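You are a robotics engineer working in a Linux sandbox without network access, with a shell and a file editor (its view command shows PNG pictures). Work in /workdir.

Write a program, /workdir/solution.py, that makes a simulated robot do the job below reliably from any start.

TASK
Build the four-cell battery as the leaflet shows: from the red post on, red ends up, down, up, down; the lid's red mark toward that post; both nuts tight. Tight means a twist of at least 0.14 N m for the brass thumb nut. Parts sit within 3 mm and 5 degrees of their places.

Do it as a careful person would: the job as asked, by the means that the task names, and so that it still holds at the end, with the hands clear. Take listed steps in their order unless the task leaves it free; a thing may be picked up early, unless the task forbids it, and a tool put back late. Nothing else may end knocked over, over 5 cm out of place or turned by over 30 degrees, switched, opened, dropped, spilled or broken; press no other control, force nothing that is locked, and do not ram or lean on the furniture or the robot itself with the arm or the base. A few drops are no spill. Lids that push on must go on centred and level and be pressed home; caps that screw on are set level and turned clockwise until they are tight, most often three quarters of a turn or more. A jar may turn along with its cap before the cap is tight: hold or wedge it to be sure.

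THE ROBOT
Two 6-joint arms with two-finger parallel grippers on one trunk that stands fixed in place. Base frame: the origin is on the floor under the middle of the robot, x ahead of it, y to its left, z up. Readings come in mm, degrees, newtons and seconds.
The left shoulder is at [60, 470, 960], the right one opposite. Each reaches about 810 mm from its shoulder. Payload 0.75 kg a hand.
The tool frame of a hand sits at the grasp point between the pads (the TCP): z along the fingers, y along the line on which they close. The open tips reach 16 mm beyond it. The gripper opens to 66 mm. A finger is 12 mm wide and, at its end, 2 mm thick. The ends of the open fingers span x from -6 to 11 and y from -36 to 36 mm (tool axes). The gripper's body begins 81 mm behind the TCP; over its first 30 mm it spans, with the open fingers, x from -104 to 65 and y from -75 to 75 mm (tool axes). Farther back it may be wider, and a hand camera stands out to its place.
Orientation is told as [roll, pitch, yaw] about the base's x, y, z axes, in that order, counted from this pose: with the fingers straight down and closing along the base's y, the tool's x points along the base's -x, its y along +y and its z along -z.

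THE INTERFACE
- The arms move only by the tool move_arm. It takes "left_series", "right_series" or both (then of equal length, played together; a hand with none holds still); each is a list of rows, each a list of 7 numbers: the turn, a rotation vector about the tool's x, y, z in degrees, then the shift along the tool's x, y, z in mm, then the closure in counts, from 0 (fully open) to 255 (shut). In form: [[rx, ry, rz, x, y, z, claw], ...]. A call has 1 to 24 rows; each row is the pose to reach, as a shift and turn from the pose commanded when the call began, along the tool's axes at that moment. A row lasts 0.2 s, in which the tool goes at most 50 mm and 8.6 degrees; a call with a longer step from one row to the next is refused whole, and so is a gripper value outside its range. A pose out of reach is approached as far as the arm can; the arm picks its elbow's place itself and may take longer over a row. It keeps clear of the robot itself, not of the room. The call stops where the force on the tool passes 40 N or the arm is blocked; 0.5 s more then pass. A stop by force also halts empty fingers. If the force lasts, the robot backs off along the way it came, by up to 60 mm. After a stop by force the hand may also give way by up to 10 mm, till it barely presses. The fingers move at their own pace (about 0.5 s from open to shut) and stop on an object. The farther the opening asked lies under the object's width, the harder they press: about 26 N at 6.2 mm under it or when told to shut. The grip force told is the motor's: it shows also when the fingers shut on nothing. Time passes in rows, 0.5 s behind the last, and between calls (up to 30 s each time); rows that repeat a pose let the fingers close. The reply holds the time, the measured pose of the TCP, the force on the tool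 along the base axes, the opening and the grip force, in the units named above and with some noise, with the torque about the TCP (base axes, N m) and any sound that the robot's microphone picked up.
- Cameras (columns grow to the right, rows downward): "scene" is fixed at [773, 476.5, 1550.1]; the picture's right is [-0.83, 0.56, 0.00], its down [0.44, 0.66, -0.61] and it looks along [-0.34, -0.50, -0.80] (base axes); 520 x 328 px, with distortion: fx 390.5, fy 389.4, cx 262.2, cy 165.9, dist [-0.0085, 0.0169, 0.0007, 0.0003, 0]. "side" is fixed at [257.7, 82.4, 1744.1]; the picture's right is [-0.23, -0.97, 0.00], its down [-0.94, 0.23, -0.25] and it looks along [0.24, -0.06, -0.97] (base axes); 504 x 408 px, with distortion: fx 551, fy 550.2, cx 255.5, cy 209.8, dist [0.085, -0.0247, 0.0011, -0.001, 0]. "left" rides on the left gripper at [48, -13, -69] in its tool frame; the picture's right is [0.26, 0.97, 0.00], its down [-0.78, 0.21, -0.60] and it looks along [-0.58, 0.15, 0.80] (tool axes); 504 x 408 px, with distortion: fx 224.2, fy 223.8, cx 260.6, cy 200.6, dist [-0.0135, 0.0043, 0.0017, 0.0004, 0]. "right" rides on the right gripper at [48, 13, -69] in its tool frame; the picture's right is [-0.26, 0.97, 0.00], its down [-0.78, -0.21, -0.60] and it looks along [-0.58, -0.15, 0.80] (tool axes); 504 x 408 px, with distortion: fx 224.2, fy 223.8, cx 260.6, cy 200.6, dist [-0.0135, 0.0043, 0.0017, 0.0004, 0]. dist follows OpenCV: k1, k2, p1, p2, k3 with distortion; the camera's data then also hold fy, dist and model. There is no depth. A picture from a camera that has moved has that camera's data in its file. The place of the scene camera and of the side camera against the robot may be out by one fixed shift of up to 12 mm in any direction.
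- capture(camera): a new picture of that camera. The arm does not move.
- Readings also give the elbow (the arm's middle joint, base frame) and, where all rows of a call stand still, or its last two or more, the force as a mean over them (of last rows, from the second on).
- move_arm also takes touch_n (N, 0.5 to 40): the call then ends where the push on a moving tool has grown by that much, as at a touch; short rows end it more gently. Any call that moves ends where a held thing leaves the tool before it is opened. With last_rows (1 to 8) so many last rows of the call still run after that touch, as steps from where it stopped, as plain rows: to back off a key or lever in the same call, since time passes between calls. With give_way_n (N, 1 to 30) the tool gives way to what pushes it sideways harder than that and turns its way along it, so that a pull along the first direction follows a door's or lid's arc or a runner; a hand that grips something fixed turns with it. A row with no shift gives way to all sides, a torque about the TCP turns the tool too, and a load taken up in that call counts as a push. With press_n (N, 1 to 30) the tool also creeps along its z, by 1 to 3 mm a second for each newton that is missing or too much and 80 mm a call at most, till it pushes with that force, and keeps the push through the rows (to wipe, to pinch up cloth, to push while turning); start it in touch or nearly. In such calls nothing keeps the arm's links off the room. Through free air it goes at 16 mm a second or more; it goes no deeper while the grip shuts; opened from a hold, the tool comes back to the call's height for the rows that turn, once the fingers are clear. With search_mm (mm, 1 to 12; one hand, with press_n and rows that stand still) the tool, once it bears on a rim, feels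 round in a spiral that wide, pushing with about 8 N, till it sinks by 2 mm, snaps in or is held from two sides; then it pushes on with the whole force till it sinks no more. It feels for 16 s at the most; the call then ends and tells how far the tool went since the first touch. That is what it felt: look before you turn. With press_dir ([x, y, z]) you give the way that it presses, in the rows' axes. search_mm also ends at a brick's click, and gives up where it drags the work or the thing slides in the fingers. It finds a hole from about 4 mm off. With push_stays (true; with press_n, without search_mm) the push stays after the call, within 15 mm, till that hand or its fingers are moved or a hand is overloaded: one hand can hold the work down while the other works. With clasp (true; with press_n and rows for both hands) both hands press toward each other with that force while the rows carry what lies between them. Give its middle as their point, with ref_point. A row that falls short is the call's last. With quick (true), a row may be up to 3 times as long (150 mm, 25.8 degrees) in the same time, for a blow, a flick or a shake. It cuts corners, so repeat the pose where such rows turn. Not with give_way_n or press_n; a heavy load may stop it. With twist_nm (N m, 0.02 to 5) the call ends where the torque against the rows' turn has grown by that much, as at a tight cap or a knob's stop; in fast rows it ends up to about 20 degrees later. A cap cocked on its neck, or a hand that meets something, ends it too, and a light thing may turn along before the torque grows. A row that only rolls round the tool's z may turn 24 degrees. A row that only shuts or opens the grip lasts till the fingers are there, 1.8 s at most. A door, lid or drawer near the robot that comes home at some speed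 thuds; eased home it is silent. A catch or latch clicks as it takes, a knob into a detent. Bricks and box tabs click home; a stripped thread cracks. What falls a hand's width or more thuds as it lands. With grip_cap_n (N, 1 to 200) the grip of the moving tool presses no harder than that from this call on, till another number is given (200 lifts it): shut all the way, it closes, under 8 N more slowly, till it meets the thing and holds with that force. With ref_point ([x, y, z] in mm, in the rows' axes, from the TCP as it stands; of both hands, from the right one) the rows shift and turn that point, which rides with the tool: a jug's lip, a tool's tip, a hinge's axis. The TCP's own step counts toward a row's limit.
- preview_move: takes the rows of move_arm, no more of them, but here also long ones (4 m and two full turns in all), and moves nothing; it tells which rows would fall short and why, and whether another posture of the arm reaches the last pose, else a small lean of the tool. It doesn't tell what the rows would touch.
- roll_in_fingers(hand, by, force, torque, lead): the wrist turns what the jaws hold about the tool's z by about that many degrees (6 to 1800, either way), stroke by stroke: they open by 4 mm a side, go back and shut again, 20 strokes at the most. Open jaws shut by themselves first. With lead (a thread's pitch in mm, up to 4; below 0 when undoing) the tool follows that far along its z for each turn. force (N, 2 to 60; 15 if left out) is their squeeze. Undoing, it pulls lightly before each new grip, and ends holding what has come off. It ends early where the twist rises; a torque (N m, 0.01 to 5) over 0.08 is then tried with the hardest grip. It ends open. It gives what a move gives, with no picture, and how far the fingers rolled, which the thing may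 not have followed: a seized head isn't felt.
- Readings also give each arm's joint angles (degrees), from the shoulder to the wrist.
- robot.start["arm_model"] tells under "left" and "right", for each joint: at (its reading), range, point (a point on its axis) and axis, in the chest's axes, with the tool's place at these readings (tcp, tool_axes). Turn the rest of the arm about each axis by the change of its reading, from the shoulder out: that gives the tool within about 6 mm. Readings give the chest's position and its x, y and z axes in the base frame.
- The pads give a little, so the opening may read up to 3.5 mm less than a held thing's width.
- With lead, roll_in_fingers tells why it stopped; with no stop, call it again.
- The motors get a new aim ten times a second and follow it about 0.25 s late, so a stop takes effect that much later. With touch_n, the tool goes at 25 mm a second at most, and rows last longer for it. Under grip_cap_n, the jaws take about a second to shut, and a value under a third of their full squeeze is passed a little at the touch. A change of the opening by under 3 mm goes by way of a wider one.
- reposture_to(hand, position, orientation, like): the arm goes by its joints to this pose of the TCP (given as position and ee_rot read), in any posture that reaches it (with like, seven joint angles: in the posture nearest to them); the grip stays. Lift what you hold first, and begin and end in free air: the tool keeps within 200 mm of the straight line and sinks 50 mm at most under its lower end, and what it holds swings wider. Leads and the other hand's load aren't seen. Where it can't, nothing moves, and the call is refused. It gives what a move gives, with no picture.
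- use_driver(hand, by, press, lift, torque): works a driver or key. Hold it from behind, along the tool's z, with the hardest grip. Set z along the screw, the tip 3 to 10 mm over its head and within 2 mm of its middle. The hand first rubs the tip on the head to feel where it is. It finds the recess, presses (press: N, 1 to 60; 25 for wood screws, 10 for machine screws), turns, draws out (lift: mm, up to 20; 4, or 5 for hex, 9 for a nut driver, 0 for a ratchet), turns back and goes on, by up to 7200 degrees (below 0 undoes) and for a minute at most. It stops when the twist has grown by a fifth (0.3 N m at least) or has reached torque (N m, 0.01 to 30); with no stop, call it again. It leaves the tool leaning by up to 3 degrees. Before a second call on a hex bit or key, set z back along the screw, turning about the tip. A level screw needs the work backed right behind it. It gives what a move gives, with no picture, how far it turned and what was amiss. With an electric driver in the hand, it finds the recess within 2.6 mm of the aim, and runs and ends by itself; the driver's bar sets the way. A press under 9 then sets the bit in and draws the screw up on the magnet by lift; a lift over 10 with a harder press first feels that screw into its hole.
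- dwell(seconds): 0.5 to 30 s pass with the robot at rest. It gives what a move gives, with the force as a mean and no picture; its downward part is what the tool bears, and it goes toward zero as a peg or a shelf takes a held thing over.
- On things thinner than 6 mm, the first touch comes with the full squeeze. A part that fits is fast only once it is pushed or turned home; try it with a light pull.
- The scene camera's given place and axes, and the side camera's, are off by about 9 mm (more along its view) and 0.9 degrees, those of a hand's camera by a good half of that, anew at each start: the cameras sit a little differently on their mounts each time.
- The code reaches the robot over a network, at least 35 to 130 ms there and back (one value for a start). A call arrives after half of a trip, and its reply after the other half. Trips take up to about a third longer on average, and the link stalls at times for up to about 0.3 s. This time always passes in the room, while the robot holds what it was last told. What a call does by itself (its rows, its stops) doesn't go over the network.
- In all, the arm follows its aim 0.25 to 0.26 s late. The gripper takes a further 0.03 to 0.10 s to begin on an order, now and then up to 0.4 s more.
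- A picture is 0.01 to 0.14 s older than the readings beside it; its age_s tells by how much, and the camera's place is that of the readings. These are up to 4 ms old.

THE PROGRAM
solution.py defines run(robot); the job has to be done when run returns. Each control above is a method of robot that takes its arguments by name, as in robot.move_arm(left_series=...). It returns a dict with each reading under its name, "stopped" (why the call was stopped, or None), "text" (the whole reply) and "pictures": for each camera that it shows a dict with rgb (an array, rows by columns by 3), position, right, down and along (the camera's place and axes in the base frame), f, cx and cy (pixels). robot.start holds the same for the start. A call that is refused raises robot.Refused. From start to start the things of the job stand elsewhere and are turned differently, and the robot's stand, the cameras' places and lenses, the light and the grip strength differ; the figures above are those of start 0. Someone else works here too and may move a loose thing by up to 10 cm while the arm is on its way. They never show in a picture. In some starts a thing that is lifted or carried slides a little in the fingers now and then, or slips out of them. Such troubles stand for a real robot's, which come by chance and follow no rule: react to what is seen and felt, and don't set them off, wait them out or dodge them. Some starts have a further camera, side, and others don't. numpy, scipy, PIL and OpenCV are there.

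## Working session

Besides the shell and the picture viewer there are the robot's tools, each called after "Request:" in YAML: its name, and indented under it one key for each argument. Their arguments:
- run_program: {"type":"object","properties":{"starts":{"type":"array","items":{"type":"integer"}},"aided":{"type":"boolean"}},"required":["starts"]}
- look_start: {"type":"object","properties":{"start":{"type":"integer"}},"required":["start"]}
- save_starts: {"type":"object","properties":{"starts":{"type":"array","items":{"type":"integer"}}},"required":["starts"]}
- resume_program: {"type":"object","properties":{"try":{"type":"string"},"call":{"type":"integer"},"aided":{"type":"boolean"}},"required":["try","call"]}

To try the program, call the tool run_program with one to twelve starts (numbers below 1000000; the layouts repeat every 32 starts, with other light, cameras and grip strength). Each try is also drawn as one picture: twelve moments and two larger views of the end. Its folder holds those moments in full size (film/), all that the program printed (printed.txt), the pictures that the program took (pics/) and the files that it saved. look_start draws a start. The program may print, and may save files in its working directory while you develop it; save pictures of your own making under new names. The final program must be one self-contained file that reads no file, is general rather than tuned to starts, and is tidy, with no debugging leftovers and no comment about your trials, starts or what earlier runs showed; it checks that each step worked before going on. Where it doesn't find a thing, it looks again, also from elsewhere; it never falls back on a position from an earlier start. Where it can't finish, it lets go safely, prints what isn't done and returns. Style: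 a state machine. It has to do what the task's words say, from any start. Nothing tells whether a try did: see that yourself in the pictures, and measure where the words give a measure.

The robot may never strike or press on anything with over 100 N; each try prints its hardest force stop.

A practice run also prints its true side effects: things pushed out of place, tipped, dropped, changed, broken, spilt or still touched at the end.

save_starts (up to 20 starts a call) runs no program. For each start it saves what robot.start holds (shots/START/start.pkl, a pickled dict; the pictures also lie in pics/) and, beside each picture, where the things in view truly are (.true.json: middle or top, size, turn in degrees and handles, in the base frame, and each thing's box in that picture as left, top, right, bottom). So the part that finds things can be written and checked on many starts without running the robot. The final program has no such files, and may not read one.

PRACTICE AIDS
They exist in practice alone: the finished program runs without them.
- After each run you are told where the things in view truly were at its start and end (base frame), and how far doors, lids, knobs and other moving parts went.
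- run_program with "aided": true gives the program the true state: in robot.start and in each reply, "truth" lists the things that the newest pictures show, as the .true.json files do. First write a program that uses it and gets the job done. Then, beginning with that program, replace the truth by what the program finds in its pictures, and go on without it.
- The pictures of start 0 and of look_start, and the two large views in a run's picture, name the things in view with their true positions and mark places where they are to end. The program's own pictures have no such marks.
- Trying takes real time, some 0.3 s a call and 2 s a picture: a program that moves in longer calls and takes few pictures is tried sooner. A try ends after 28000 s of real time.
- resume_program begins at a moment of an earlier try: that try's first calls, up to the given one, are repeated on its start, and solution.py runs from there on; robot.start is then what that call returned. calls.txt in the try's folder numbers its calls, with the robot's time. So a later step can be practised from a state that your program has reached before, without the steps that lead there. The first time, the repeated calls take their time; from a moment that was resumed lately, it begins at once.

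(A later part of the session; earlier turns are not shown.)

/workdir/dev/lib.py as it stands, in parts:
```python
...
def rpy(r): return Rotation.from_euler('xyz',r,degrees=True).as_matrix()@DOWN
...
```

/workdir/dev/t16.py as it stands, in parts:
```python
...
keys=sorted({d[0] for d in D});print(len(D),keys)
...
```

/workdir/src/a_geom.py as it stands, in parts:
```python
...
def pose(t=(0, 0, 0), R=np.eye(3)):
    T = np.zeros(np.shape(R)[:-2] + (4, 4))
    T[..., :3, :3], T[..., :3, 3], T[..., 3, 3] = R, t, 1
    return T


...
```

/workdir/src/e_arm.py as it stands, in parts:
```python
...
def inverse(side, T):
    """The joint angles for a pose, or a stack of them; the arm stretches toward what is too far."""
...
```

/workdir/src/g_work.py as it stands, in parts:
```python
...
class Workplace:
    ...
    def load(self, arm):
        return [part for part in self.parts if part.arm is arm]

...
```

```bash
cd /workdir && cat src/f_plan.py src/g_work.py
```

```text
# ----------------------------------------------------------------------------
# Planning: how to hold a part, where two hands meet, and the ways between.
# ----------------------------------------------------------------------------
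BACK_OFF = 45.0
TAKE_GAP, LEAVE_GAP = 12.0, 7.0
WAY_MARGIN = 16.0


def backed(tool, distance=BACK_OFF):
    return tool @ pose(-distance * Z)


def raised(T, height):
    return pose(height * Z) @ T


def crowding(gap, least):
    """The cost of passing this close to something."""
    return 2.0 * np.exp(-(gap - least) / 1.5) if gap > least else np.inf


class Site:
    """A pose of a part at which a hand is to take it or leave it, with what stands about."""

    def __init__(self, kind, T, obstacles, gap, rise, least):
        self.kind, self.T, self.rise, self.least = kind, T, rise, least
        self.opening = kind.width + gap
        self.obstacles, self.itself = Cluster(obstacles), Cluster([kind.body.at(T)])

    def strains(self, arm, grips):
        """For each grip and each like turn of the part: the tool's pose and the arm's strain."""
        tools = self.T @ self.kind.turns @ grips[:, None]
        stations = (tools, raised(tools, self.rise), backed(tools))
        return tools, np.max([strain(arm.joints(T)) for T in stations], axis=0)

    def cost(self, arm, tool):
        hand = hand_cluster(arm.side, self.opening)
        cost = crowding(hand.clearance(tool, self.obstacles, 8), self.least)
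        if cost < np.inf and hand.clearance(tool, self.itself, 2) > 1:
            others = (backed(tool, 15), backed(tool, 30), backed(tool), raised(tool, self.rise / 2))
            gap = min(hand.clearance(T, self.obstacles, 8) for T in others)
            return max(cost, crowding(gap, self.least))
        return np.inf

    def best(self, arm, grip, bound=np.inf):
        """The cost and the tool's pose of the best way to be here with this grip."""
        tools, strains = (a[0] for a in self.strains(arm, grip[None]))
        best = (np.inf, None)
        for k in np.argsort(strains):
            if strains[k] >= min(best[0], bound):
                break
            cost = strains[k] + self.cost(arm, tools[k])
            if cost < best[0]:
                best = (cost, tools[k])
        return best


def ranked(arm, sites, count, slack=2.0, choice=None):
    """The best grips that suit all the sites, as (cost, grip, the tool's pose at each site)."""
    kind = sites[0].kind
    bounds = kind.flaws + sum(site.strains(arm, kind.grips)[1].min(1) for site in sites)
    if choice is not None:
        bounds = np.where(choice, bounds, np.inf)
    found, limit = [], np.inf
    for k in np.argsort(bounds):
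        if bounds[k] >= limit:
            break
        cost, tools = kind.flaws[k], []
        for site in sites:
            extra, tool = site.best(arm, kind.grips[k], limit - cost)
            cost, tools = cost + extra, tools + [tool]
            if cost >= limit:
                break
        else:
            found = sorted(found + [(cost, kind.grips[k], tools)], key=lambda option: option[0])[:count]
            limit = min(found[0][0] + slack, found[-1][0] if len(found) == count else np.inf)
    return found


ATTITUDES = Rotation.random(1500, random_state=1).as_matrix()


def meeting(kind, giver, given, taker, taken, obstacles):
    """Where the giver best holds out a part for the taker: (cost, the giver's pose, the taker's grip)."""
    holding = hand_cluster(giver.side, kind.width + LEAVE_GAP)
    taking = hand_cluster(taker.side, kind.width + TAKE_GAP)
    spots = np.array([(x, y, z) for x in (-50, -90) for y in (-130, 0, 130) for z in (80, 120, 170)], float)
    risks = (spots[:, 2] - 80) / 60 + (-50 - spots[:, 0]) / 30
    parts = pose(spots[:, None], np.broadcast_to(ATTITUDES, (len(spots), *ATTITUDES.shape)))
    costs = risks[:, None] + np.maximum(*(strain(giver.joints(T)) for T in (parts @ given, backed(parts @ given))))
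    parts, costs = parts[costs < 5], costs[costs < 5]
    best = (np.inf, None, None)
    for grip in kind.turns[::4 if kind.round else 1] @ taken:
        ways = [inv(backed(given, a)) @ backed(grip, b) for a, b in ((0, 0), (0, 20), (20, 0))]
        apart = crowding(min(taking.clearance(T, holding, 14) for T in ways) / 2, 2.5)
        if apart == np.inf:
            continue
        totals = apart + costs + np.maximum(*(strain(taker.joints(T)) for T in (parts @ grip, backed(parts @ grip))))
        for k in np.argsort(totals)[:60]:
            if totals[k] >= best[0]:
                break
            tests = [(holding, parts[k] @ given), (taking, parts[k] @ grip), (kind.cluster, parts[k]),
                     (holding, backed(parts[k] @ given)), (taking, backed(parts[k] @ grip))]
            if all(cluster.clearance(T, obstacles, WAY_MARGIN) >= WAY_MARGIN for cluster, T in tests):
                best = (totals[k], parts[k] @ given, grip)
    return best


def span(arm, a, b):
    """About how far the hand's outer points travel between two postures."""
    step = difference(forward(arm.side, a), forward(arm.side, b))
    return norm(step[:3]) + 2.0 * norm(step[3:]) + 0.5 * np.abs(b - a).max()


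def route(arm, goal, load, obstacles):
    """Postures through which the hand with its load gets to the goal clear of the obstacles."""
    def gap(q):
        return load.clearance(arm.tool(q), obstacles, WAY_MARGIN)

    def moved(q, shift):
        return np.clip(arm.joints(pose(shift) @ arm.tool(q)), JOINT_LOW, JOINT_HIGH)

    def clear(a, b):
        for share in np.linspace(0, 1, int(span(arm, a, b) / 14) + 2)[1:]:
            q = a + (b - a) * share
            needed = min(WAY_MARGIN, *(room + 0.15 * span(arm, q, end) for end, room in ends))
            if gap(q) < needed - 1.5:
                return False
        return True

    ends = [(q, gap(q)) for q in (arm.q, goal)]
    shifts = [(0, 0, 0), (0, 0, 35), (0, 0, 70), (-30, 0, 70), (-20, 0, 120), (-70, 0, 180)]
    outs, ins = ([moved(q, s) if any(s) else q for s in shifts] + [moved(q, -60 * arm.tool(q)[:3, 2])]
                 for q in (arm.q, goal))
    ways = [[arm.q, a, b, goal] for a in outs for b in ins]
    ways += [[arm.q, a, moved((a + b) / 2, s), b, goal] for a, b in zip(outs, ins) for s in shifts[2:]]
    known = {}
    for way in sorted(ways, key=lambda way: sum(span(arm, a, b) for a, b in zip(way, way[1:]))):
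        for a, b in zip(way, way[1:]):
            key = (id(a), id(b))
            if key not in known:
                known[key] = a is b or clear(a, b)
            if not known[key]:
                break
        else:
            return way
    raise Trouble(f"the {arm.side} arm has no free way")


def paced(arm, way, pace):
    """Rows along a way: they gather speed, and slow down toward each corner."""
    rows = []
    for a, b in zip(way, way[1:]):
        if a is not b:
            count = int(span(arm, a, b) / pace) + 3
            share = np.arange(1, count + 1) / count
            rows += list(a + (b - a) * (0.5 * share + 0.25 * (1 - np.cos(np.pi * share)))[:, None])
    return rows


def vantages(arm, target, distance, elevation, azimuth=None):
    """Tool poses from which the hand's camera has the target in the clear, the best first."""
    grid = np.meshgrid(np.arange(0, 360, 15), np.arange(15, 86, 10), np.arange(0, 360, 20), (1.0, 1.25, 1.6))
    around, up, roll, stretch = (a.ravel() for a in grid)
    looking = about(2, around) @ about(1, -90 - up) @ about(2, roll)
    eyes = target - looking[..., 2] * (distance * stretch)[:, None]
    tools = pose(eyes, looking @ about(0, -24)) @ inv(arm.calibration.mount(arm.side))
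    q = arm.joints(tools)
    costs = strain(q) + ((up - elevation) / 20) ** 2 + 3 * (stretch - 1) + np.abs(q - arm.q).max(1) / 200
    if azimuth is not None:
        costs += (wrap(around - azimuth) / 35) ** 2
    order = np.argsort(costs)
    return tools[order[np.isfinite(costs[order])]]


# ----------------------------------------------------------------------------
# The workplace: what is known of it, and the moves and looks that all steps use.
# ----------------------------------------------------------------------------
class Part:
    """A loose part: it lies at a pose, or an arm holds it with a grip."""

    def __init__(self, kind, T):
        self.kind, self.lying, self.arm, self.grip = kind, T, None, None

    @property
    def T(self):
        return self.arm.T @ inv(self.grip) if self.arm else self.lying

    @T.setter
    def T(self, T):
        self.lying = T
        if self.arm:
            self.grip = inv(T) @ self.arm.T

    @property
    def body(self):
        return self.kind.body.at(self.T)

    def pass_to(self, arm):
        T, self.arm = self.T, arm
        self.T = T


class Workplace:
    def __init__(self, robot):
        self.robot, self.calibration = robot, Calibration()
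        self.arms = [Arm(robot, side, self.calibration) for side in SIDES]
        self.parts = []

    def other(self, arm):
        return self.arms[arm is self.arms[0]]

    def bodies(self, without=()):
        """The scenery, the parts and the hands."""
        return ([body for body in SCENERY if body not in without]
                + [part.body for part in self.parts if part not in without]
                + [arm.hand().at(arm.T) for arm in self.arms if arm not in without])

    def load(self, arm):
        return [part for part in self.parts if part.arm is arm]

    def travel(self, arm, goal, pace=40.0):
        """Go to a posture by a free way."""
        held = self.load(arm)
        load = Cluster([arm.hand()] + [part.kind.body.at(inv(part.grip)) for part in held])
        way = route(arm, goal, load, Cluster(self.bodies([arm] + held)))
        if not arm.follow(paced(arm, way, pace)):
            raise Trouble(f"the {arm.side} arm was stopped: {arm.reply['stopped']}")

    def park(self, arm):
        outward = np.sign(SHOULDERS[arm.side][1])
        goal = inverse(arm.side, pose((330, 300 * outward, 1010), about(2, -30 * outward) @ DOWN))
        if np.abs(goal - arm.q).max() > 4:
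            self.travel(arm, goal, 55.0)

    def picture(self, camera):
        return View(self.robot.capture(camera=camera)["pictures"][camera])

    def look(self, arm):
        """A picture from this hand, with its camera placed by the holder and the board."""
        view, calibration = self.picture(arm.side), self.calibration
        calibration.forget_play(arm.side)
        calibration.observe(
            view, lambda state: calibration.tool(arm.side, arm.q, state) @ calibration.mount(arm.side, state),
            [HOLDER, BOARD], self.bodies([HOLDER, BOARD]), arm.T[:3, 3])
        return view

    def learn_mount(self, arm, view):
        """Place the camera on its hand by the finger tips that it sees."""
        backdrop = Body([box("table", (-900, 900), (-900, 900), (100, 110))])
        T = view.T
        self.calibration.observe(view, lambda state: self.calibration.mount(arm.side, state),
                                 [arm.hand()], [backdrop], PINCH, least=0.25)
        view.T = T

    def refit(self, part, view, covariance, least=0.45):
        """Correct the part's pose from a picture, if the picture bears it out."""
        fit = view.fit([part.body], self.bodies([part]), part.T[:3, 3], covariance)
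        if fit.share > least:
            part.T = fit.move @ part.T
        return fit

    def watch(self, arm, points, distance, elevation, azimuth=None):
        """Bring the hand's camera to where it sees these points, and look."""
        points = np.atleast_2d(points)
        obstacles, hand = Cluster(self.bodies([arm])), Cluster([arm.hand()])
        lens = View(self.robot.start["pictures"][arm.side])
        best = (0.0, None)
        for rank, tool in enumerate(vantages(arm, points.mean(0), distance, elevation, azimuth)[:400]):
            lens.T = tool @ self.calibration.mount(arm.side)
            uv = lens.project(points)
            depth = lens.trace([arm.hand().at(tool)] + self.bodies([arm]), uv)[0]
            seen = (lens.within(uv, 12) & (depth > norm(points - lens.eye, axis=1) - 14)).mean()
            if seen - rank / 600 > best[0] and hand.clearance(tool, obstacles, 25) >= 25:
                best = (seen - rank / 600, tool)
            if best[0] > 1 - (rank + 1) / 600:
                break
        if best[1] is None:
            raise Trouble(f"the {arm.side} hand has no view of {np.round(points.mean(0))}")
        self.travel(arm, arm.joints(best[1]), 55.0)
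        return self.look(arm)
```

```bash
cd /workdir && cat dev/recorder.py dev/x0.py dev/x3.py dev/replay.py dev/t14.py dev/t15.py dev/lib.py dev/build.py dev/mont.py
```

```text
import pickle as _pickle, time as _time
np.set_printoptions(precision=2,suppress=True,linewidth=170)
class Recorder:
    def __init__(s,robot):
        s.robot=robot;s.start=robot.start;s.Refused=robot.Refused;s.log=[('start',{},s.strip(robot.start))]
    def strip(s,r):
        r=dict(r);r.pop('text',None)
        if r.get('pictures'): r['pictures']={k:{a:b for a,b in p.items() if a!='rgb'} for k,p in r['pictures'].items()}
        return r
    def __getattr__(s,name):
        def call(**kw):
            r=getattr(s.robot,name)(**kw);s.log.append((name,kw,s.strip(r)));return r
        return call
    def save(s): _pickle.dump(s.log,open('log.pkl','wb'))
def truth_parts(start):
    T=start['truth'];H=np.array([t for t in T if t['name']=='cell holder'][0]['centre']);H[2]=758.8
    P=[]
    for t in T:
        c=np.array(t['centre'])-H
        if t['name']=='teal cell': P.append(Part(CELL,pose(c,about(0,90))))
        if t['name']=='white spacer': P.append(Part(SPACER,pose(c,about(2,t['yaw']+90)@about(1,-t['tilt']))))
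        if t['name']=='grey contact lid': P.append(Part(LID,pose((c[0],c[1],0),about(2,t['yaw']+90))))
        if t['name']=='brass thumb nut': P.append(Part(NUT,pose(c+2*Z)))
    return H,P
def lean(T): return f'{angle(-T[:3,2],Z):.0f}@{heading(-T[:3,2]):.0f}'
def run(robot):
    import traceback
    R=Recorder(robot);t=_time.process_time()
    try: main(R)
    except Exception: print(traceback.format_exc()[-1500:])
    finally: R.save();print('calls',len(R.log)-1,'cpu',round(_time.process_time()-t))
def corners(x,y,z=0): return np.array([(a,b,z) for a in np.linspace(*x,3) for b in np.linspace(*y,5)])
def show(tag,f): print(' ',tag,f'share {f.share:.2f} n {f.count}','sd',np.sqrt(np.diag(f.covariance)))
def setup(robot):
    W=Workplace(robot);H,W.parts=truth_parts(robot.start);W.calibration.state[:3]=H+[3,-3,2]
    for a in W.arms: W.park(a)
    for a in W.arms:
        s=1 if a.side=='left' else -1
        v=W.watch(a,corners((-100,60),(0,s*280)),260,65);W.learn_mount(a,v)
        a.open_to(30);v=W.look(a);W.learn_mount(a,v)
        v=W.watch(a,corners((-22,22),(-78,78)),170,50);W.learn_mount(a,v)
        a.open_to(66)
        W.park(a)
        print(a.side,W.calibration.state[:4]-np.r_[H,0],'off',W.calibration.state[Calibration.OFFSETS[a.side]],'mount',W.calibration.state[Calibration.MOUNT[a.side]][:3])
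    return W
def pick(W,arm,part,grip,tool):
    kind=part.kind;G=inv(part.T)@tool
    arm.open_to(66);W.travel(arm,arm.joints(backed(tool)))
    v=W.look(arm);T0=part.T;f=W.refit(part,v,spread(3,3,1,1,1,2));print('  pick fit',round(f.share,2),difference(T0,part.T))
    tool=part.T@G
    arm.open_to(kind.width+TAKE_GAP);arm.glide(tool);print('  at grasp miss',difference(tool,arm.T))
    part.pass_to(arm);arm.open_to(0);print('  opening',arm.opening,arm.reply[arm.side+'_gripper_force'])
    arm.glide(raised(arm.T,30),6)
    g=part.grip;v=W.look(arm);f=W.refit(part,v,spread(2,2,2,3,3,3));print('  in hand',round(f.share,2),difference(inv(G),inv(part.grip)),'opening',arm.opening)
def handover(W,part,taker,taken):
    giver=part.arm;kind=part.kind
    cost,out,grip=meeting(kind,giver,part.grip,taker,taken,Cluster(W.bodies([part]+W.arms)))
    print('  meeting',round(cost,1),(out@inv(part.grip))[:3,3],lean(out),lean(out@inv(part.grip)@grip))
    W.travel(giver,giver.joints(out))
    v=W.look(giver);T0=part.T;f=W.refit(part,v,spread(2,2,2,3,3,3));print('  giver fit',round(f.share,2),difference(T0,part.T))
    taker.open_to(kind.width+TAKE_GAP);W.travel(taker,taker.joints(backed(part.T@grip)))
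    v=W.look(taker);T0=part.T;f=W.refit(part,v,spread(2,2,2,1.5,1.5,1.5));print('  taker fit',round(f.share,2),difference(T0,part.T))
    tool=part.T@grip;taker.glide(tool);print('  at grasp miss',difference(tool,taker.T),taker.reply['stopped'])
    part.pass_to(taker);taker.open_to(0);print('  opening',taker.opening)
    giver.open_to(kind.width+TAKE_GAP);giver.glide(backed(giver.T),8);W.park(giver)
    v=W.look(taker);f=W.refit(part,v,spread(2,2,2,3,3,3));print('  in hand',round(f.share,2),difference(inv(grip),inv(part.grip)),'opening',taker.opening)
def aimed(part,goal):
    T=part.T
    if part.kind.round: return pose(goal[:3,3],swing(T[:3,2],goal[:3,2])@T[:3,:3])
    return min(goal@part.kind.turns,key=lambda G:norm(difference(G,T)))
def fetch(W,part,goal,rise):
    kind=part.kind;O=W.bodies([part]+W.arms)
    take=Site(kind,part.T,O,TAKE_GAP,25,.3);leave=Site(kind,goal,O,LEAVE_GAP,rise,1.)
    D=sorted([(r[0],a,r) for a in W.arms for r in ranked(a,[take,leave],1)],key=lambda x:x[0])
    L=sorted([(r[0],a,r) for a in W.arms for r in ranked(a,[leave],1) if ranked(W.other(a),[take],1)],key=lambda x:x[0])
    if D and (not L or D[0][0]<L[0][0]+3):
        c,arm,(_,grip,tools)=D[0];print(kind.name,'direct',arm.side,round(c,1),lean(tools[0]),lean(tools[1]));pick(W,arm,part,grip,tools[0])
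    else:
        c,arm,(_,grip,tools)=L[0];giver=W.other(arm);best=(np.inf,)
        for c1,g1,t1 in ranked(giver,[take],60)[::6]:
            m=meeting(kind,giver,g1,arm,grip,Cluster(O))
            if c1+m[0]<best[0]: best=(c1+m[0],g1,t1[0])
            if best[0]<c1+1.5: break
        print(kind.name,'handover to',arm.side,round(c,1),round(best[0],1),lean(best[2]),lean(tools[0]))
        pick(W,giver,part,best[1],best[2]);handover(W,part,arm,grip)
    c,tool=leave.best(arm,part.grip);print('  place cost',round(c,1))
    if tool is None: tool=tools[-1]
    W.travel(arm,arm.joints(raised(tool,rise+8)))
    return arm
def state(arm,part,goal,tag):
    d=difference(aimed(part,goal),part.T)
    print(f'  {tag:8}',d,'F',np.array(arm.reply.get(arm.side+'_mean force',arm.reply[arm.side+'_force'])),'lag',arm.aim-arm.q)
def foot(part): return apply(part.T,[0,0,-35*np.sign(part.T[2,2])])
def rub(arm,part,goal,rng,force=3.,radius=2.,calls=6):
    trim=np.zeros(3);out=unit((arm.calibration.bench()[:3,3]-SHOULDERS[arm.side])*(1,1,0));tan=np.cross(Z,out);target=goal[:3,3]-35*Z;log=[]
    for k in range(calls):
        h=foot(part)[2]-3
        T=pose(trim+(min(h,13.8)-1)*Z)@aimed(part,goal)@part.grip
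        t=np.arange(1,15);env=np.minimum(1,np.minimum(t,14-t)/2.)*radius*(k>0)
        off=(env*np.sin(2*np.pi*t/5.6+rng.uniform(0,6.3)))[:,None]*tan+(env*np.sin(2*np.pi*t/9+rng.uniform(0,6.3)))[:,None]*out
        if k==0: off=np.linspace(h-12.8,0,6)[1:,None]*Z
        arm.follow(arm.joints(np.array([pose(o)@T for o in off])),False,arm.give(foot(part),-force*Z))
        d=foot(part)-target;log.append(d.round(1).tolist())
        if d[2]<10.5: return k,log
        trim-=.6*d*(1,1,0)
    return None,log
def funnel(arm,part,goal,rng,force=2.5,tilt=8,sign=-1):
    out=sign*unit((arm.calibration.bench()[:3,3]-SHOULDERS[arm.side])*(1,1,0));target=goal[:3,3]-35*Z;log=[]
    G=turn(tilt*np.cross(Z,out),target)@aimed(part,goal)@part.grip
    arm.glide(pose(19*Z-3*out)@G,3);log.append((foot(part)-target).round(1).tolist())
    pts=[17*Z-3*out,15*Z-3*out,13*Z-3*out]+[(13-k*.5)*Z+(k*.75-3)*out for k in range(1,9)]
    arm.follow(arm.joints(np.array([pose(o)@G for o in pts])),False,arm.give(foot(part),-force*Z));d=foot(part)-target;log.append(d.round(1).tolist())
    return (1 if d[2]<11.5 else None),log
def main(robot):
    W=setup(robot);rng=np.random.default_rng(0)
    part=min([p for p in W.parts if p.kind is CELL and p.T[2,3]<20],key=lambda p:norm(p.T[:3,3]))
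    goal=pose((0,POCKETS[0],CELL_SEAT));arm=fetch(W,part,goal,22);other=W.other(arm)
    other.open_to(66);v=W.watch(other,corners((-15,15),(0,70),40),130,35,heading(-arm.T[:3,2])-100)
    for name,f in [('rub3/2',rub),('rub2/1.3',lambda *a:rub(*a,force=1.5,radius=1.3)),('fun-',funnel),('fun+',lambda *a:funnel(*a,sign=1))]:
        res=[]
        for k in range(8):
            arm.glide(raised(aimed(part,goal),21)@part.grip,3);T0=part.T
            fit=W.refit(part,W.look(arm),spread(1.5,1.5,1.5,2,2,2));T1=part.T
            f2=W.refit(part,W.look(other),fit.covariance+spread(.5,.5,.5,.5,.5,.5))
            err=np.r_[rng.normal(size=2)*.8,0]
            n,log=f(arm,part,pose(err)@goal,rng);res.append(n)
            print(name,n,'own',difference(T0,T1)[:5].round(1),'obs',difference(T1,aimed(part,goal))[:0],round(f2.share,2),'err',err[:2].round(1),log)
        print('RES',name,res)
    arm.glide(raised(aimed(part,goal),21)@part.grip,3)
from lib import *
class End(BaseException): pass
class Replay:
    class Refused(Exception): pass
    def __init__(s,run,strict=False):
        s.dir=glob.glob(f'/workdir/runs/{run}*')[0];s.log=pickle.load(open(s.dir+'/log.pkl','rb'));s.n=0;s.strict=strict
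        s.files={c:sorted(glob.glob(f'{s.dir}/pics/*_{c}.png')) for c in('left','right','scene','side')};s.used={c:0 for c in s.files}
        s.start=s.fill(s.log[0][2])
    def fill(s,r):
        for c,p in (r.get('pictures') or {}).items():
            s.file=s.files[c][s.used[c]];p['rgb']=cv2.imread(s.file)[...,::-1].copy();s.used[c]+=1
        return r
    def __getattr__(s,name):
        def call(**kw):
            s.n+=1
            if s.n>=len(s.log) or s.log[s.n][0]!=name: print('replay ends at',s.n,name);raise End()
            return s.fill(s.log[s.n][2])
        return call
from lib import *
from t13 import torques
def track(run,h):
    L=pickle.load(open(glob.glob(f'runs/{run}*')[0]+'/log.pkl','rb'));r=L[0][2];T=pose(r[h+'_position'],rpy(r[h+'_ee_rot']));out=[]
    for n,(name,kw,r) in enumerate(L[1:],1):
        if h+'_series' not in kw: continue
        rows=np.array(kw[h+'_series']);A=[T@pose(x[3:6],rot(x[:3])) for x in rows];T=A[-1];Tr=pose(r[h+'_position'],rpy(r[h+'_ee_rot']))
        out.append(dict(n=n,aims=inverse(h,np.array(A)),aim=inverse(h,T),q=inverse(h,Tr),d=difference(T,Tr),r=r,F=np.array(r.get(h+'_mean force',r[h+'_force'])),M=np.array(r[h+'_wrist_torque']),kw=kw))
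    return out
if __name__=='__main__':
    h=sys.argv[2]
    for e in track(sys.argv[1],h)[int(sys.argv[3]):int(sys.argv[4]):int(sys.argv[5])]: print(e['n'],len(e['aims']),'q',e['q'][1:3],'lag',e['aim']-e['q'],'d',e['d'][:3].round(1),'tau',torques(h,e['q'],e['F'],e['M'])[:3])
from replay import *
for f in ('recorder','x0','x3'): exec(open(f'dev/{f}.py').read())
import builtins;pr=builtins.print
old=Workplace.refit;recs=[]
def refit(self,part,view,cov,least=.45):
    T0=part.T;f=old(self,part,view,cov,least)
    recs.append((R.file[-13:],view,T0,part.T,f,part.body,self.bodies([part])));return f
Workplace.refit=refit
R=Replay('011_start19');R.log=R.log[:90];print=lambda *a:None
try: main(R)
except End: pass
for n,v,T0,T1,f,b,O in recs: pr(n,difference(T0,T1),'sd',np.sqrt(np.diag(f.covariance))[:5],round(f.share,2),f.count)
ims=[overlay(v,[v.edges([b],O),v.edges([HOLDER,BOARD],[x for x in O if x not in(HOLDER,BOARD)]+[b])],s=2,crop=((252,140),380,280)) for n,v,T0,T1,f,b,O in recs[5:9]]
mont(ims,'pics/a.png',2,1)
import sys,glob,pickle,json,time,os
sys.path.insert(0,'/workdir/dev')
from mont import mont
for f in sorted(glob.glob('/workdir/src/*.py')):
    exec(compile(open(f).read(),f,'exec'))
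np.set_printoptions(precision=2,suppress=True,linewidth=170)
def overlay(view,edges=None,s=2,gamma=.7,crop=None,reach=2.0):
    im=cv2.resize((255*(view.rgb/255)**gamma).astype(np.uint8)[...,::-1],None,fx=s,fy=s,interpolation=cv2.INTER_CUBIC)
    for e in (edges if isinstance(edges,list) else [edges]):
      if e is not None and len(e):
        o,q=view.match(e,reach)
        for (u,v),oo,qq in zip(e.uv,o,q):
            cv2.circle(im,(int((u+.5)*s*16-8),int((v+.5)*s*16-8)),12 if s>1.2 else 7,(0,255,0) if abs(oo)<1 and qq>.2 else (255,0,255),-1,cv2.LINE_AA,4)
    if crop is not None:
        c,w,h=crop;x0=int(np.clip(c[0]-w/2,0,view.size[0]-w));y0=int(np.clip(c[1]-h/2,0,view.size[1]-h))
        im=im[int(y0*s):int((y0+h)*s),int(x0*s):int((x0+w)*s)]
    return im
def render(view,bodies):
    u,v=np.meshgrid(np.arange(view.size[0]),np.arange(view.size[1]))
    d,c,o=view.trace(bodies,np.c_[u.ravel(),v.ravel()].astype(float))
    return c.reshape(view.size[1],view.size[0],3).astype(np.uint8)[...,::-1].copy()
def oldpics(run):
    return [e for e in pickle.load(open(f'/workdir/runs/{run}/log.pkl','rb')) if e['kind']=='pic']
def rpy(r): return Rotation.from_euler('xyz',r,degrees=True).as_matrix()@DOWN
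def loadpic(f):
    p=json.load(open(f[:-4]+'.json'));p['rgb']=cv2.imread(f)[...,::-1].copy();return p
def runpics(run,cam):
    return [loadpic(f) for f in sorted(glob.glob(f'/workdir/runs/{run}/pics/*_{cam}.png'))]
import sys,glob
s=''.join(open(f).read() for f in sorted(glob.glob('/workdir/src/*.py'))).rstrip()+'\n'
if len(sys.argv)>1:
    s+='\n\n'+open('/workdir/dev/recorder.py').read()+''.join(open(f).read() for f in sys.argv[1:])
open('/workdir/solution.py','w').write(s)
import cv2,sys,numpy as np
def mont(files,out,cols=3,scale=1.0,labels=None):
    ims=[cv2.imread(f) if isinstance(f,str) else f for f in files]
    ims=[cv2.resize(i,None,fx=scale,fy=scale,interpolation=cv2.INTER_CUBIC) for i in ims]
    h=max(i.shape[0] for i in ims);w=max(i.shape[1] for i in ims)
    rows=(len(ims)+cols-1)//cols
    M=np.zeros((rows*h,cols*w,3),np.uint8)
    for k,i in enumerate(ims):
        r,c=divmod(k,cols)
        M[r*h:r*h+i.shape[0],c*w:c*w+i.shape[1]]=i
        l=labels[k] if labels else (files[k][-24:] if isinstance(files[k],str) else str(k))
        cv2.putText(M,l,(c*w+3,r*h+14),0,0.45,(0,255,255),1)
    cv2.imwrite(out,M)
if __name__=='__main__':
    mont(sys.argv[4:],sys.argv[1],int(sys.argv[2]),float(sys.argv[3]))
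```

View /workdir/start0/pics/000_side.png

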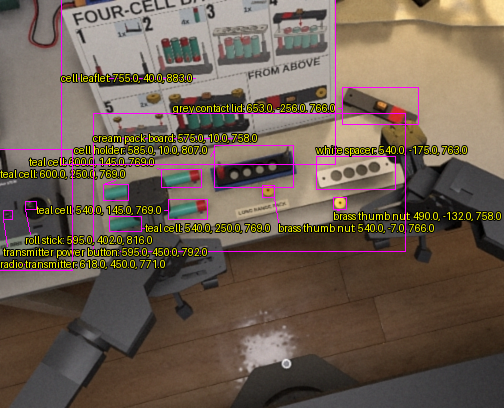

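View /workdir/start0/pics/000_scene.png

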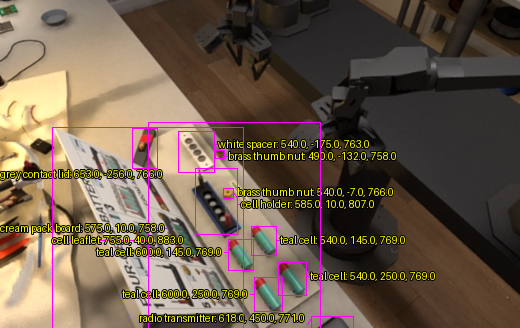

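```bash
cd /workdir && cat dev/t13.py dev/t16.py && python3 -c "
import pickle,numpy as np
s=pickle.load(open('shots/1/start.pkl','rb'))
for h in ('left','right'):
    m=s['arm_model'][h]
    print(h,m.keys() if hasattr(m,'keys') else type(m))
    for j in (m['joints'] if 'joints' in m else m): print('  ',j)
print([k for k in s])
"; ls runs
```

```text
from lib import *
def jacobian(h,q):
    T=forward(h,q);return np.array([difference(T,forward(h,q+e*1e-3))/1e-3 for e in np.eye(6)]).T
def torques(h,q,F,M):
    J=jacobian(h,q);return np.degrees(J[:3].T@F/1000)+J[3:].T@M
if __name__=='__main__':
  o=pickle.load(open(sys.argv[1]+'/out.pkl','rb'));print(o['still1'][0][0])
  D=o['press'];A=np.array([d[0]-d[1] for d in D]);B=np.array([torques('right',d[1],np.array(d[2]),np.array(d[3])) for d in D]);print(D[0][1])
  for j in range(6):
    p=np.polyfit(A[:,j],B[:,j],1);print(j,'kp',np.degrees(-p[0]).round(1),'zero at',(-p[1]/p[0]).round(2),'corr',np.corrcoef(A[:,j],B[:,j])[0,1].round(2),'range',A[:,j].min().round(2),A[:,j].max().round(2),'res',(B[:,j]-np.polyval(p,A[:,j])).std().round(3))
from lib import *
from t14 import track
from fr import plot
D=[]
for run,top in [a.split(':') for a in sys.argv[1:]]:
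  for h in SIDES:
    E=track(run,h)
    for p,e in zip(E,E[1:]):
        if e['n']>int(top): break
        A=np.vstack([p['aim'],e['aims']]);q=e['q']
        if q[4]<14 or abs(e['aim']-q).max()>4 or abs(A[-1]-A[-2]).max()>.01: continue
        k=len(A)-1
        while k>0 and abs(A[k]-A[-1]).max()<.01: k-=1
        last=A[-1]-A[max(0,k-3)];speed=abs(A[-1]-A[k])
        r=norm(forward(h,q)[:2,3]-SHOULDERS[h][:2])
        D.append((run+h,last,q-p['q'],e['aim']-q,r,speed,q))
keys=sorted({d[0] for d in D});print(len(D),keys)
P=[]
for j in range(6):
    S=[]
    for sg in(1,-1):
        X=[d for d in D if d[1][j]*sg>(.2,.5,.5,.5,.5,.5)[j] and d[2][j]*sg>.2]
        S.append((np.array([d[4] if j in(1,2) else d[5][j]*sg for d in X]),np.array([d[3][j] for d in X])))
    P.append((f'j{j}',S))
plot(P,'pics/a.png',W=500,Hh=380)
left dict_keys(['at', 'range', 'point', 'axis', 'slides', 'tcp', 'tool_axes'])
   at
   range
   point
   axis
   slides
   tcp
   tool_axes
right dict_keys(['at', 'range', 'point', 'axis', 'slides', 'tcp', 'tool_axes'])
   at
   range
   point
   axis
   slides
   tcp
   tool_axes
['stopped', 'text', 'time', 'left_position', 'left_ee_rot', 'left_force', 'left_wrist_torque', 'left_opening', 'left_gripper_force', 'left_joint angles', 'left_elbow', 'right_position', 'right_ee_rot', 'right_force', 'right_wrist_torque', 'right_opening', 'right_gripper_force', 'right_joint angles', 'right_elbow', 'chest position', 'chest axes', 'pictures', 'arm_model']
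003_start1
004_start4
004_start7
005_start7
006_start1
006_start24
007_start7
008_start1
009_start1
010_start1
010_start7
011_start19
```

```bash
cd /workdir && python3 -c "
import sys;sys.path.insert(0,'dev')
from lib import *
s=pickle.load(open('shots/1/start.pkl','rb'))
m=s['arm_model']['right'];print(m['at'],m['range'],m['slides']);print(s['right_joint angles'],inverse('right',pose(s['right_position'],rpy(s['right_ee_rot']))))
print(np.array(m['axis']));print(np.array(m['point']))
print([pickle.load(open(f'shots/{k}/start.pkl','rb'))['chest position'] for k in range(0,32,4)])
"; cat dev/fr.py | head -40; tail -5 runs/011_start19/calls.txt | cut -c1-300
```

```text
[51.22, 12.86, 0.0, 84.44, 0.0, 83.64, 50.96] [[-175.0, 175.0], [-104.0, 70.0], [0.0, 0.0], [2.0, 178.0], [-175.0, 175.0], [-105.0, 126.0], [-175.0, 175.0]] [False, False, False, False, False, False, False]
[51.2, 12.9, 0.0, 84.4, 0.0, 83.6, 51.0] [51.24 12.83 84.51 -0.05 83.52 51.04]
[[ 0.    0.    1.  ]
 [-0.78  0.63  0.  ]
 [ 0.    0.    0.  ]
 [-0.78  0.63  0.  ]
 [ 0.62  0.77 -0.13]
 [-0.78  0.63  0.  ]
 [-0.01 -0.01 -1.  ]]
[[  60.  -470.   -48. ]
 [  60.  -470.     0. ]
 [  60.  -470.     0. ]
 [ 138.2 -372.7  279.2]
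 [ 262.4 -218.   253.8]
 [ 324.5 -140.7  241.1]
 [ 323.5 -142.   136.3]]
[[0.1, 0.1, 960.2], [-0.2, -0.1, 959.9], [0.1, -0.2, 960.0], [0.0, -0.1, 959.9], [0.1, -0.1, 959.8], [-0.0, 0.1, 960.2], [-0.1, 0.2, 960.0], [-0.1, 0.1, 959.9]]
import sys;sys.path.insert(0,'/workdir/dev')
from kin import *
np.set_printoptions(precision=2,suppress=True,linewidth=170)
def plot(panels,out,cols=3,W=420,Hh=260):
    ims=[]
    for title,series in panels:
        im=np.full((Hh,W,3),255,np.uint8)
        X=np.concatenate([s[0] for s in series]);Y=np.concatenate([s[1] for s in series])
        x0,x1,y0,y1=X.min(),X.max()+1e-9,Y.min(),Y.max()+1e-9
        f=lambda x,y:(int(10+(x-x0)/(x1-x0)*(W-20)),int(Hh-10-(y-y0)/(y1-y0)*(Hh-35)))
        cv2.line(im,f(x0,0),f(x1,0),(200,200,200));cv2.line(im,f(0,y0),f(0,y1),(200,200,200))
        for s,c in zip(series,[(255,0,0),(0,0,255),(0,160,0),(0,0,0),(200,0,200),(0,200,200)]):
            for x,y in zip(*s[:2]): cv2.circle(im,f(x,y),2,c,-1)
        cv2.putText(im,f'{title} x[{x0:.2f},{x1:.2f}] y[{y0:.2f},{y1:.2f}]',(4,14),0,.42,(0,0,0));ims.append(im)
    while len(ims)%cols: ims.append(ims[0]*0)
    cv2.imwrite(out,np.vstack([np.hstack(ims[i:i+cols]) for i in range(0,len(ims),cols)]))
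if __name__=='__main__':
  D={}
  for run in ('004_start7','004_start4'):
    log=pickle.load(open(f'runs/{run}/log.pkl','rb'))
    for h in SG:
        M=[e for e in log if e['kind']=='move' and e['h']==h]
        qc=np.array([ik(h,e['cp'],e['cR']) for e in M]);q=np.array([ik(h,np.array(e['r'][h+'_position']),rpy2R(e['r'][h+'_ee_rot'])) for e in M])
        D[run,h]=(qc,q,M)
  P=[]
  for j in range(6):
    P.append((f'j{j} dq vs qc-q',[(np.clip(np.diff(q[:,j]),-1.5,1.5),(qc-q)[1:,j]) for qc,q,M in D.values()]))
  plot(P,'pics/a.png',W=600,Hh=380)
  qc,q,M=D['004_start7','right']
  for i in range(4,19):
    e=M[i];J=jac('right',q[i]);w=np.r_[e['r']['right_force'],np.array(e['r']['right_wrist_torque'])*1000]
    print(e['n'],qc[i]-q[i],q[i]-q[i-1],J.T@w/1000)
225 467.1 s capture
226 467.3 s capture
227 470.9 s move_arm
228 473.9 s move_arm
229 476.8 s move_arm
```

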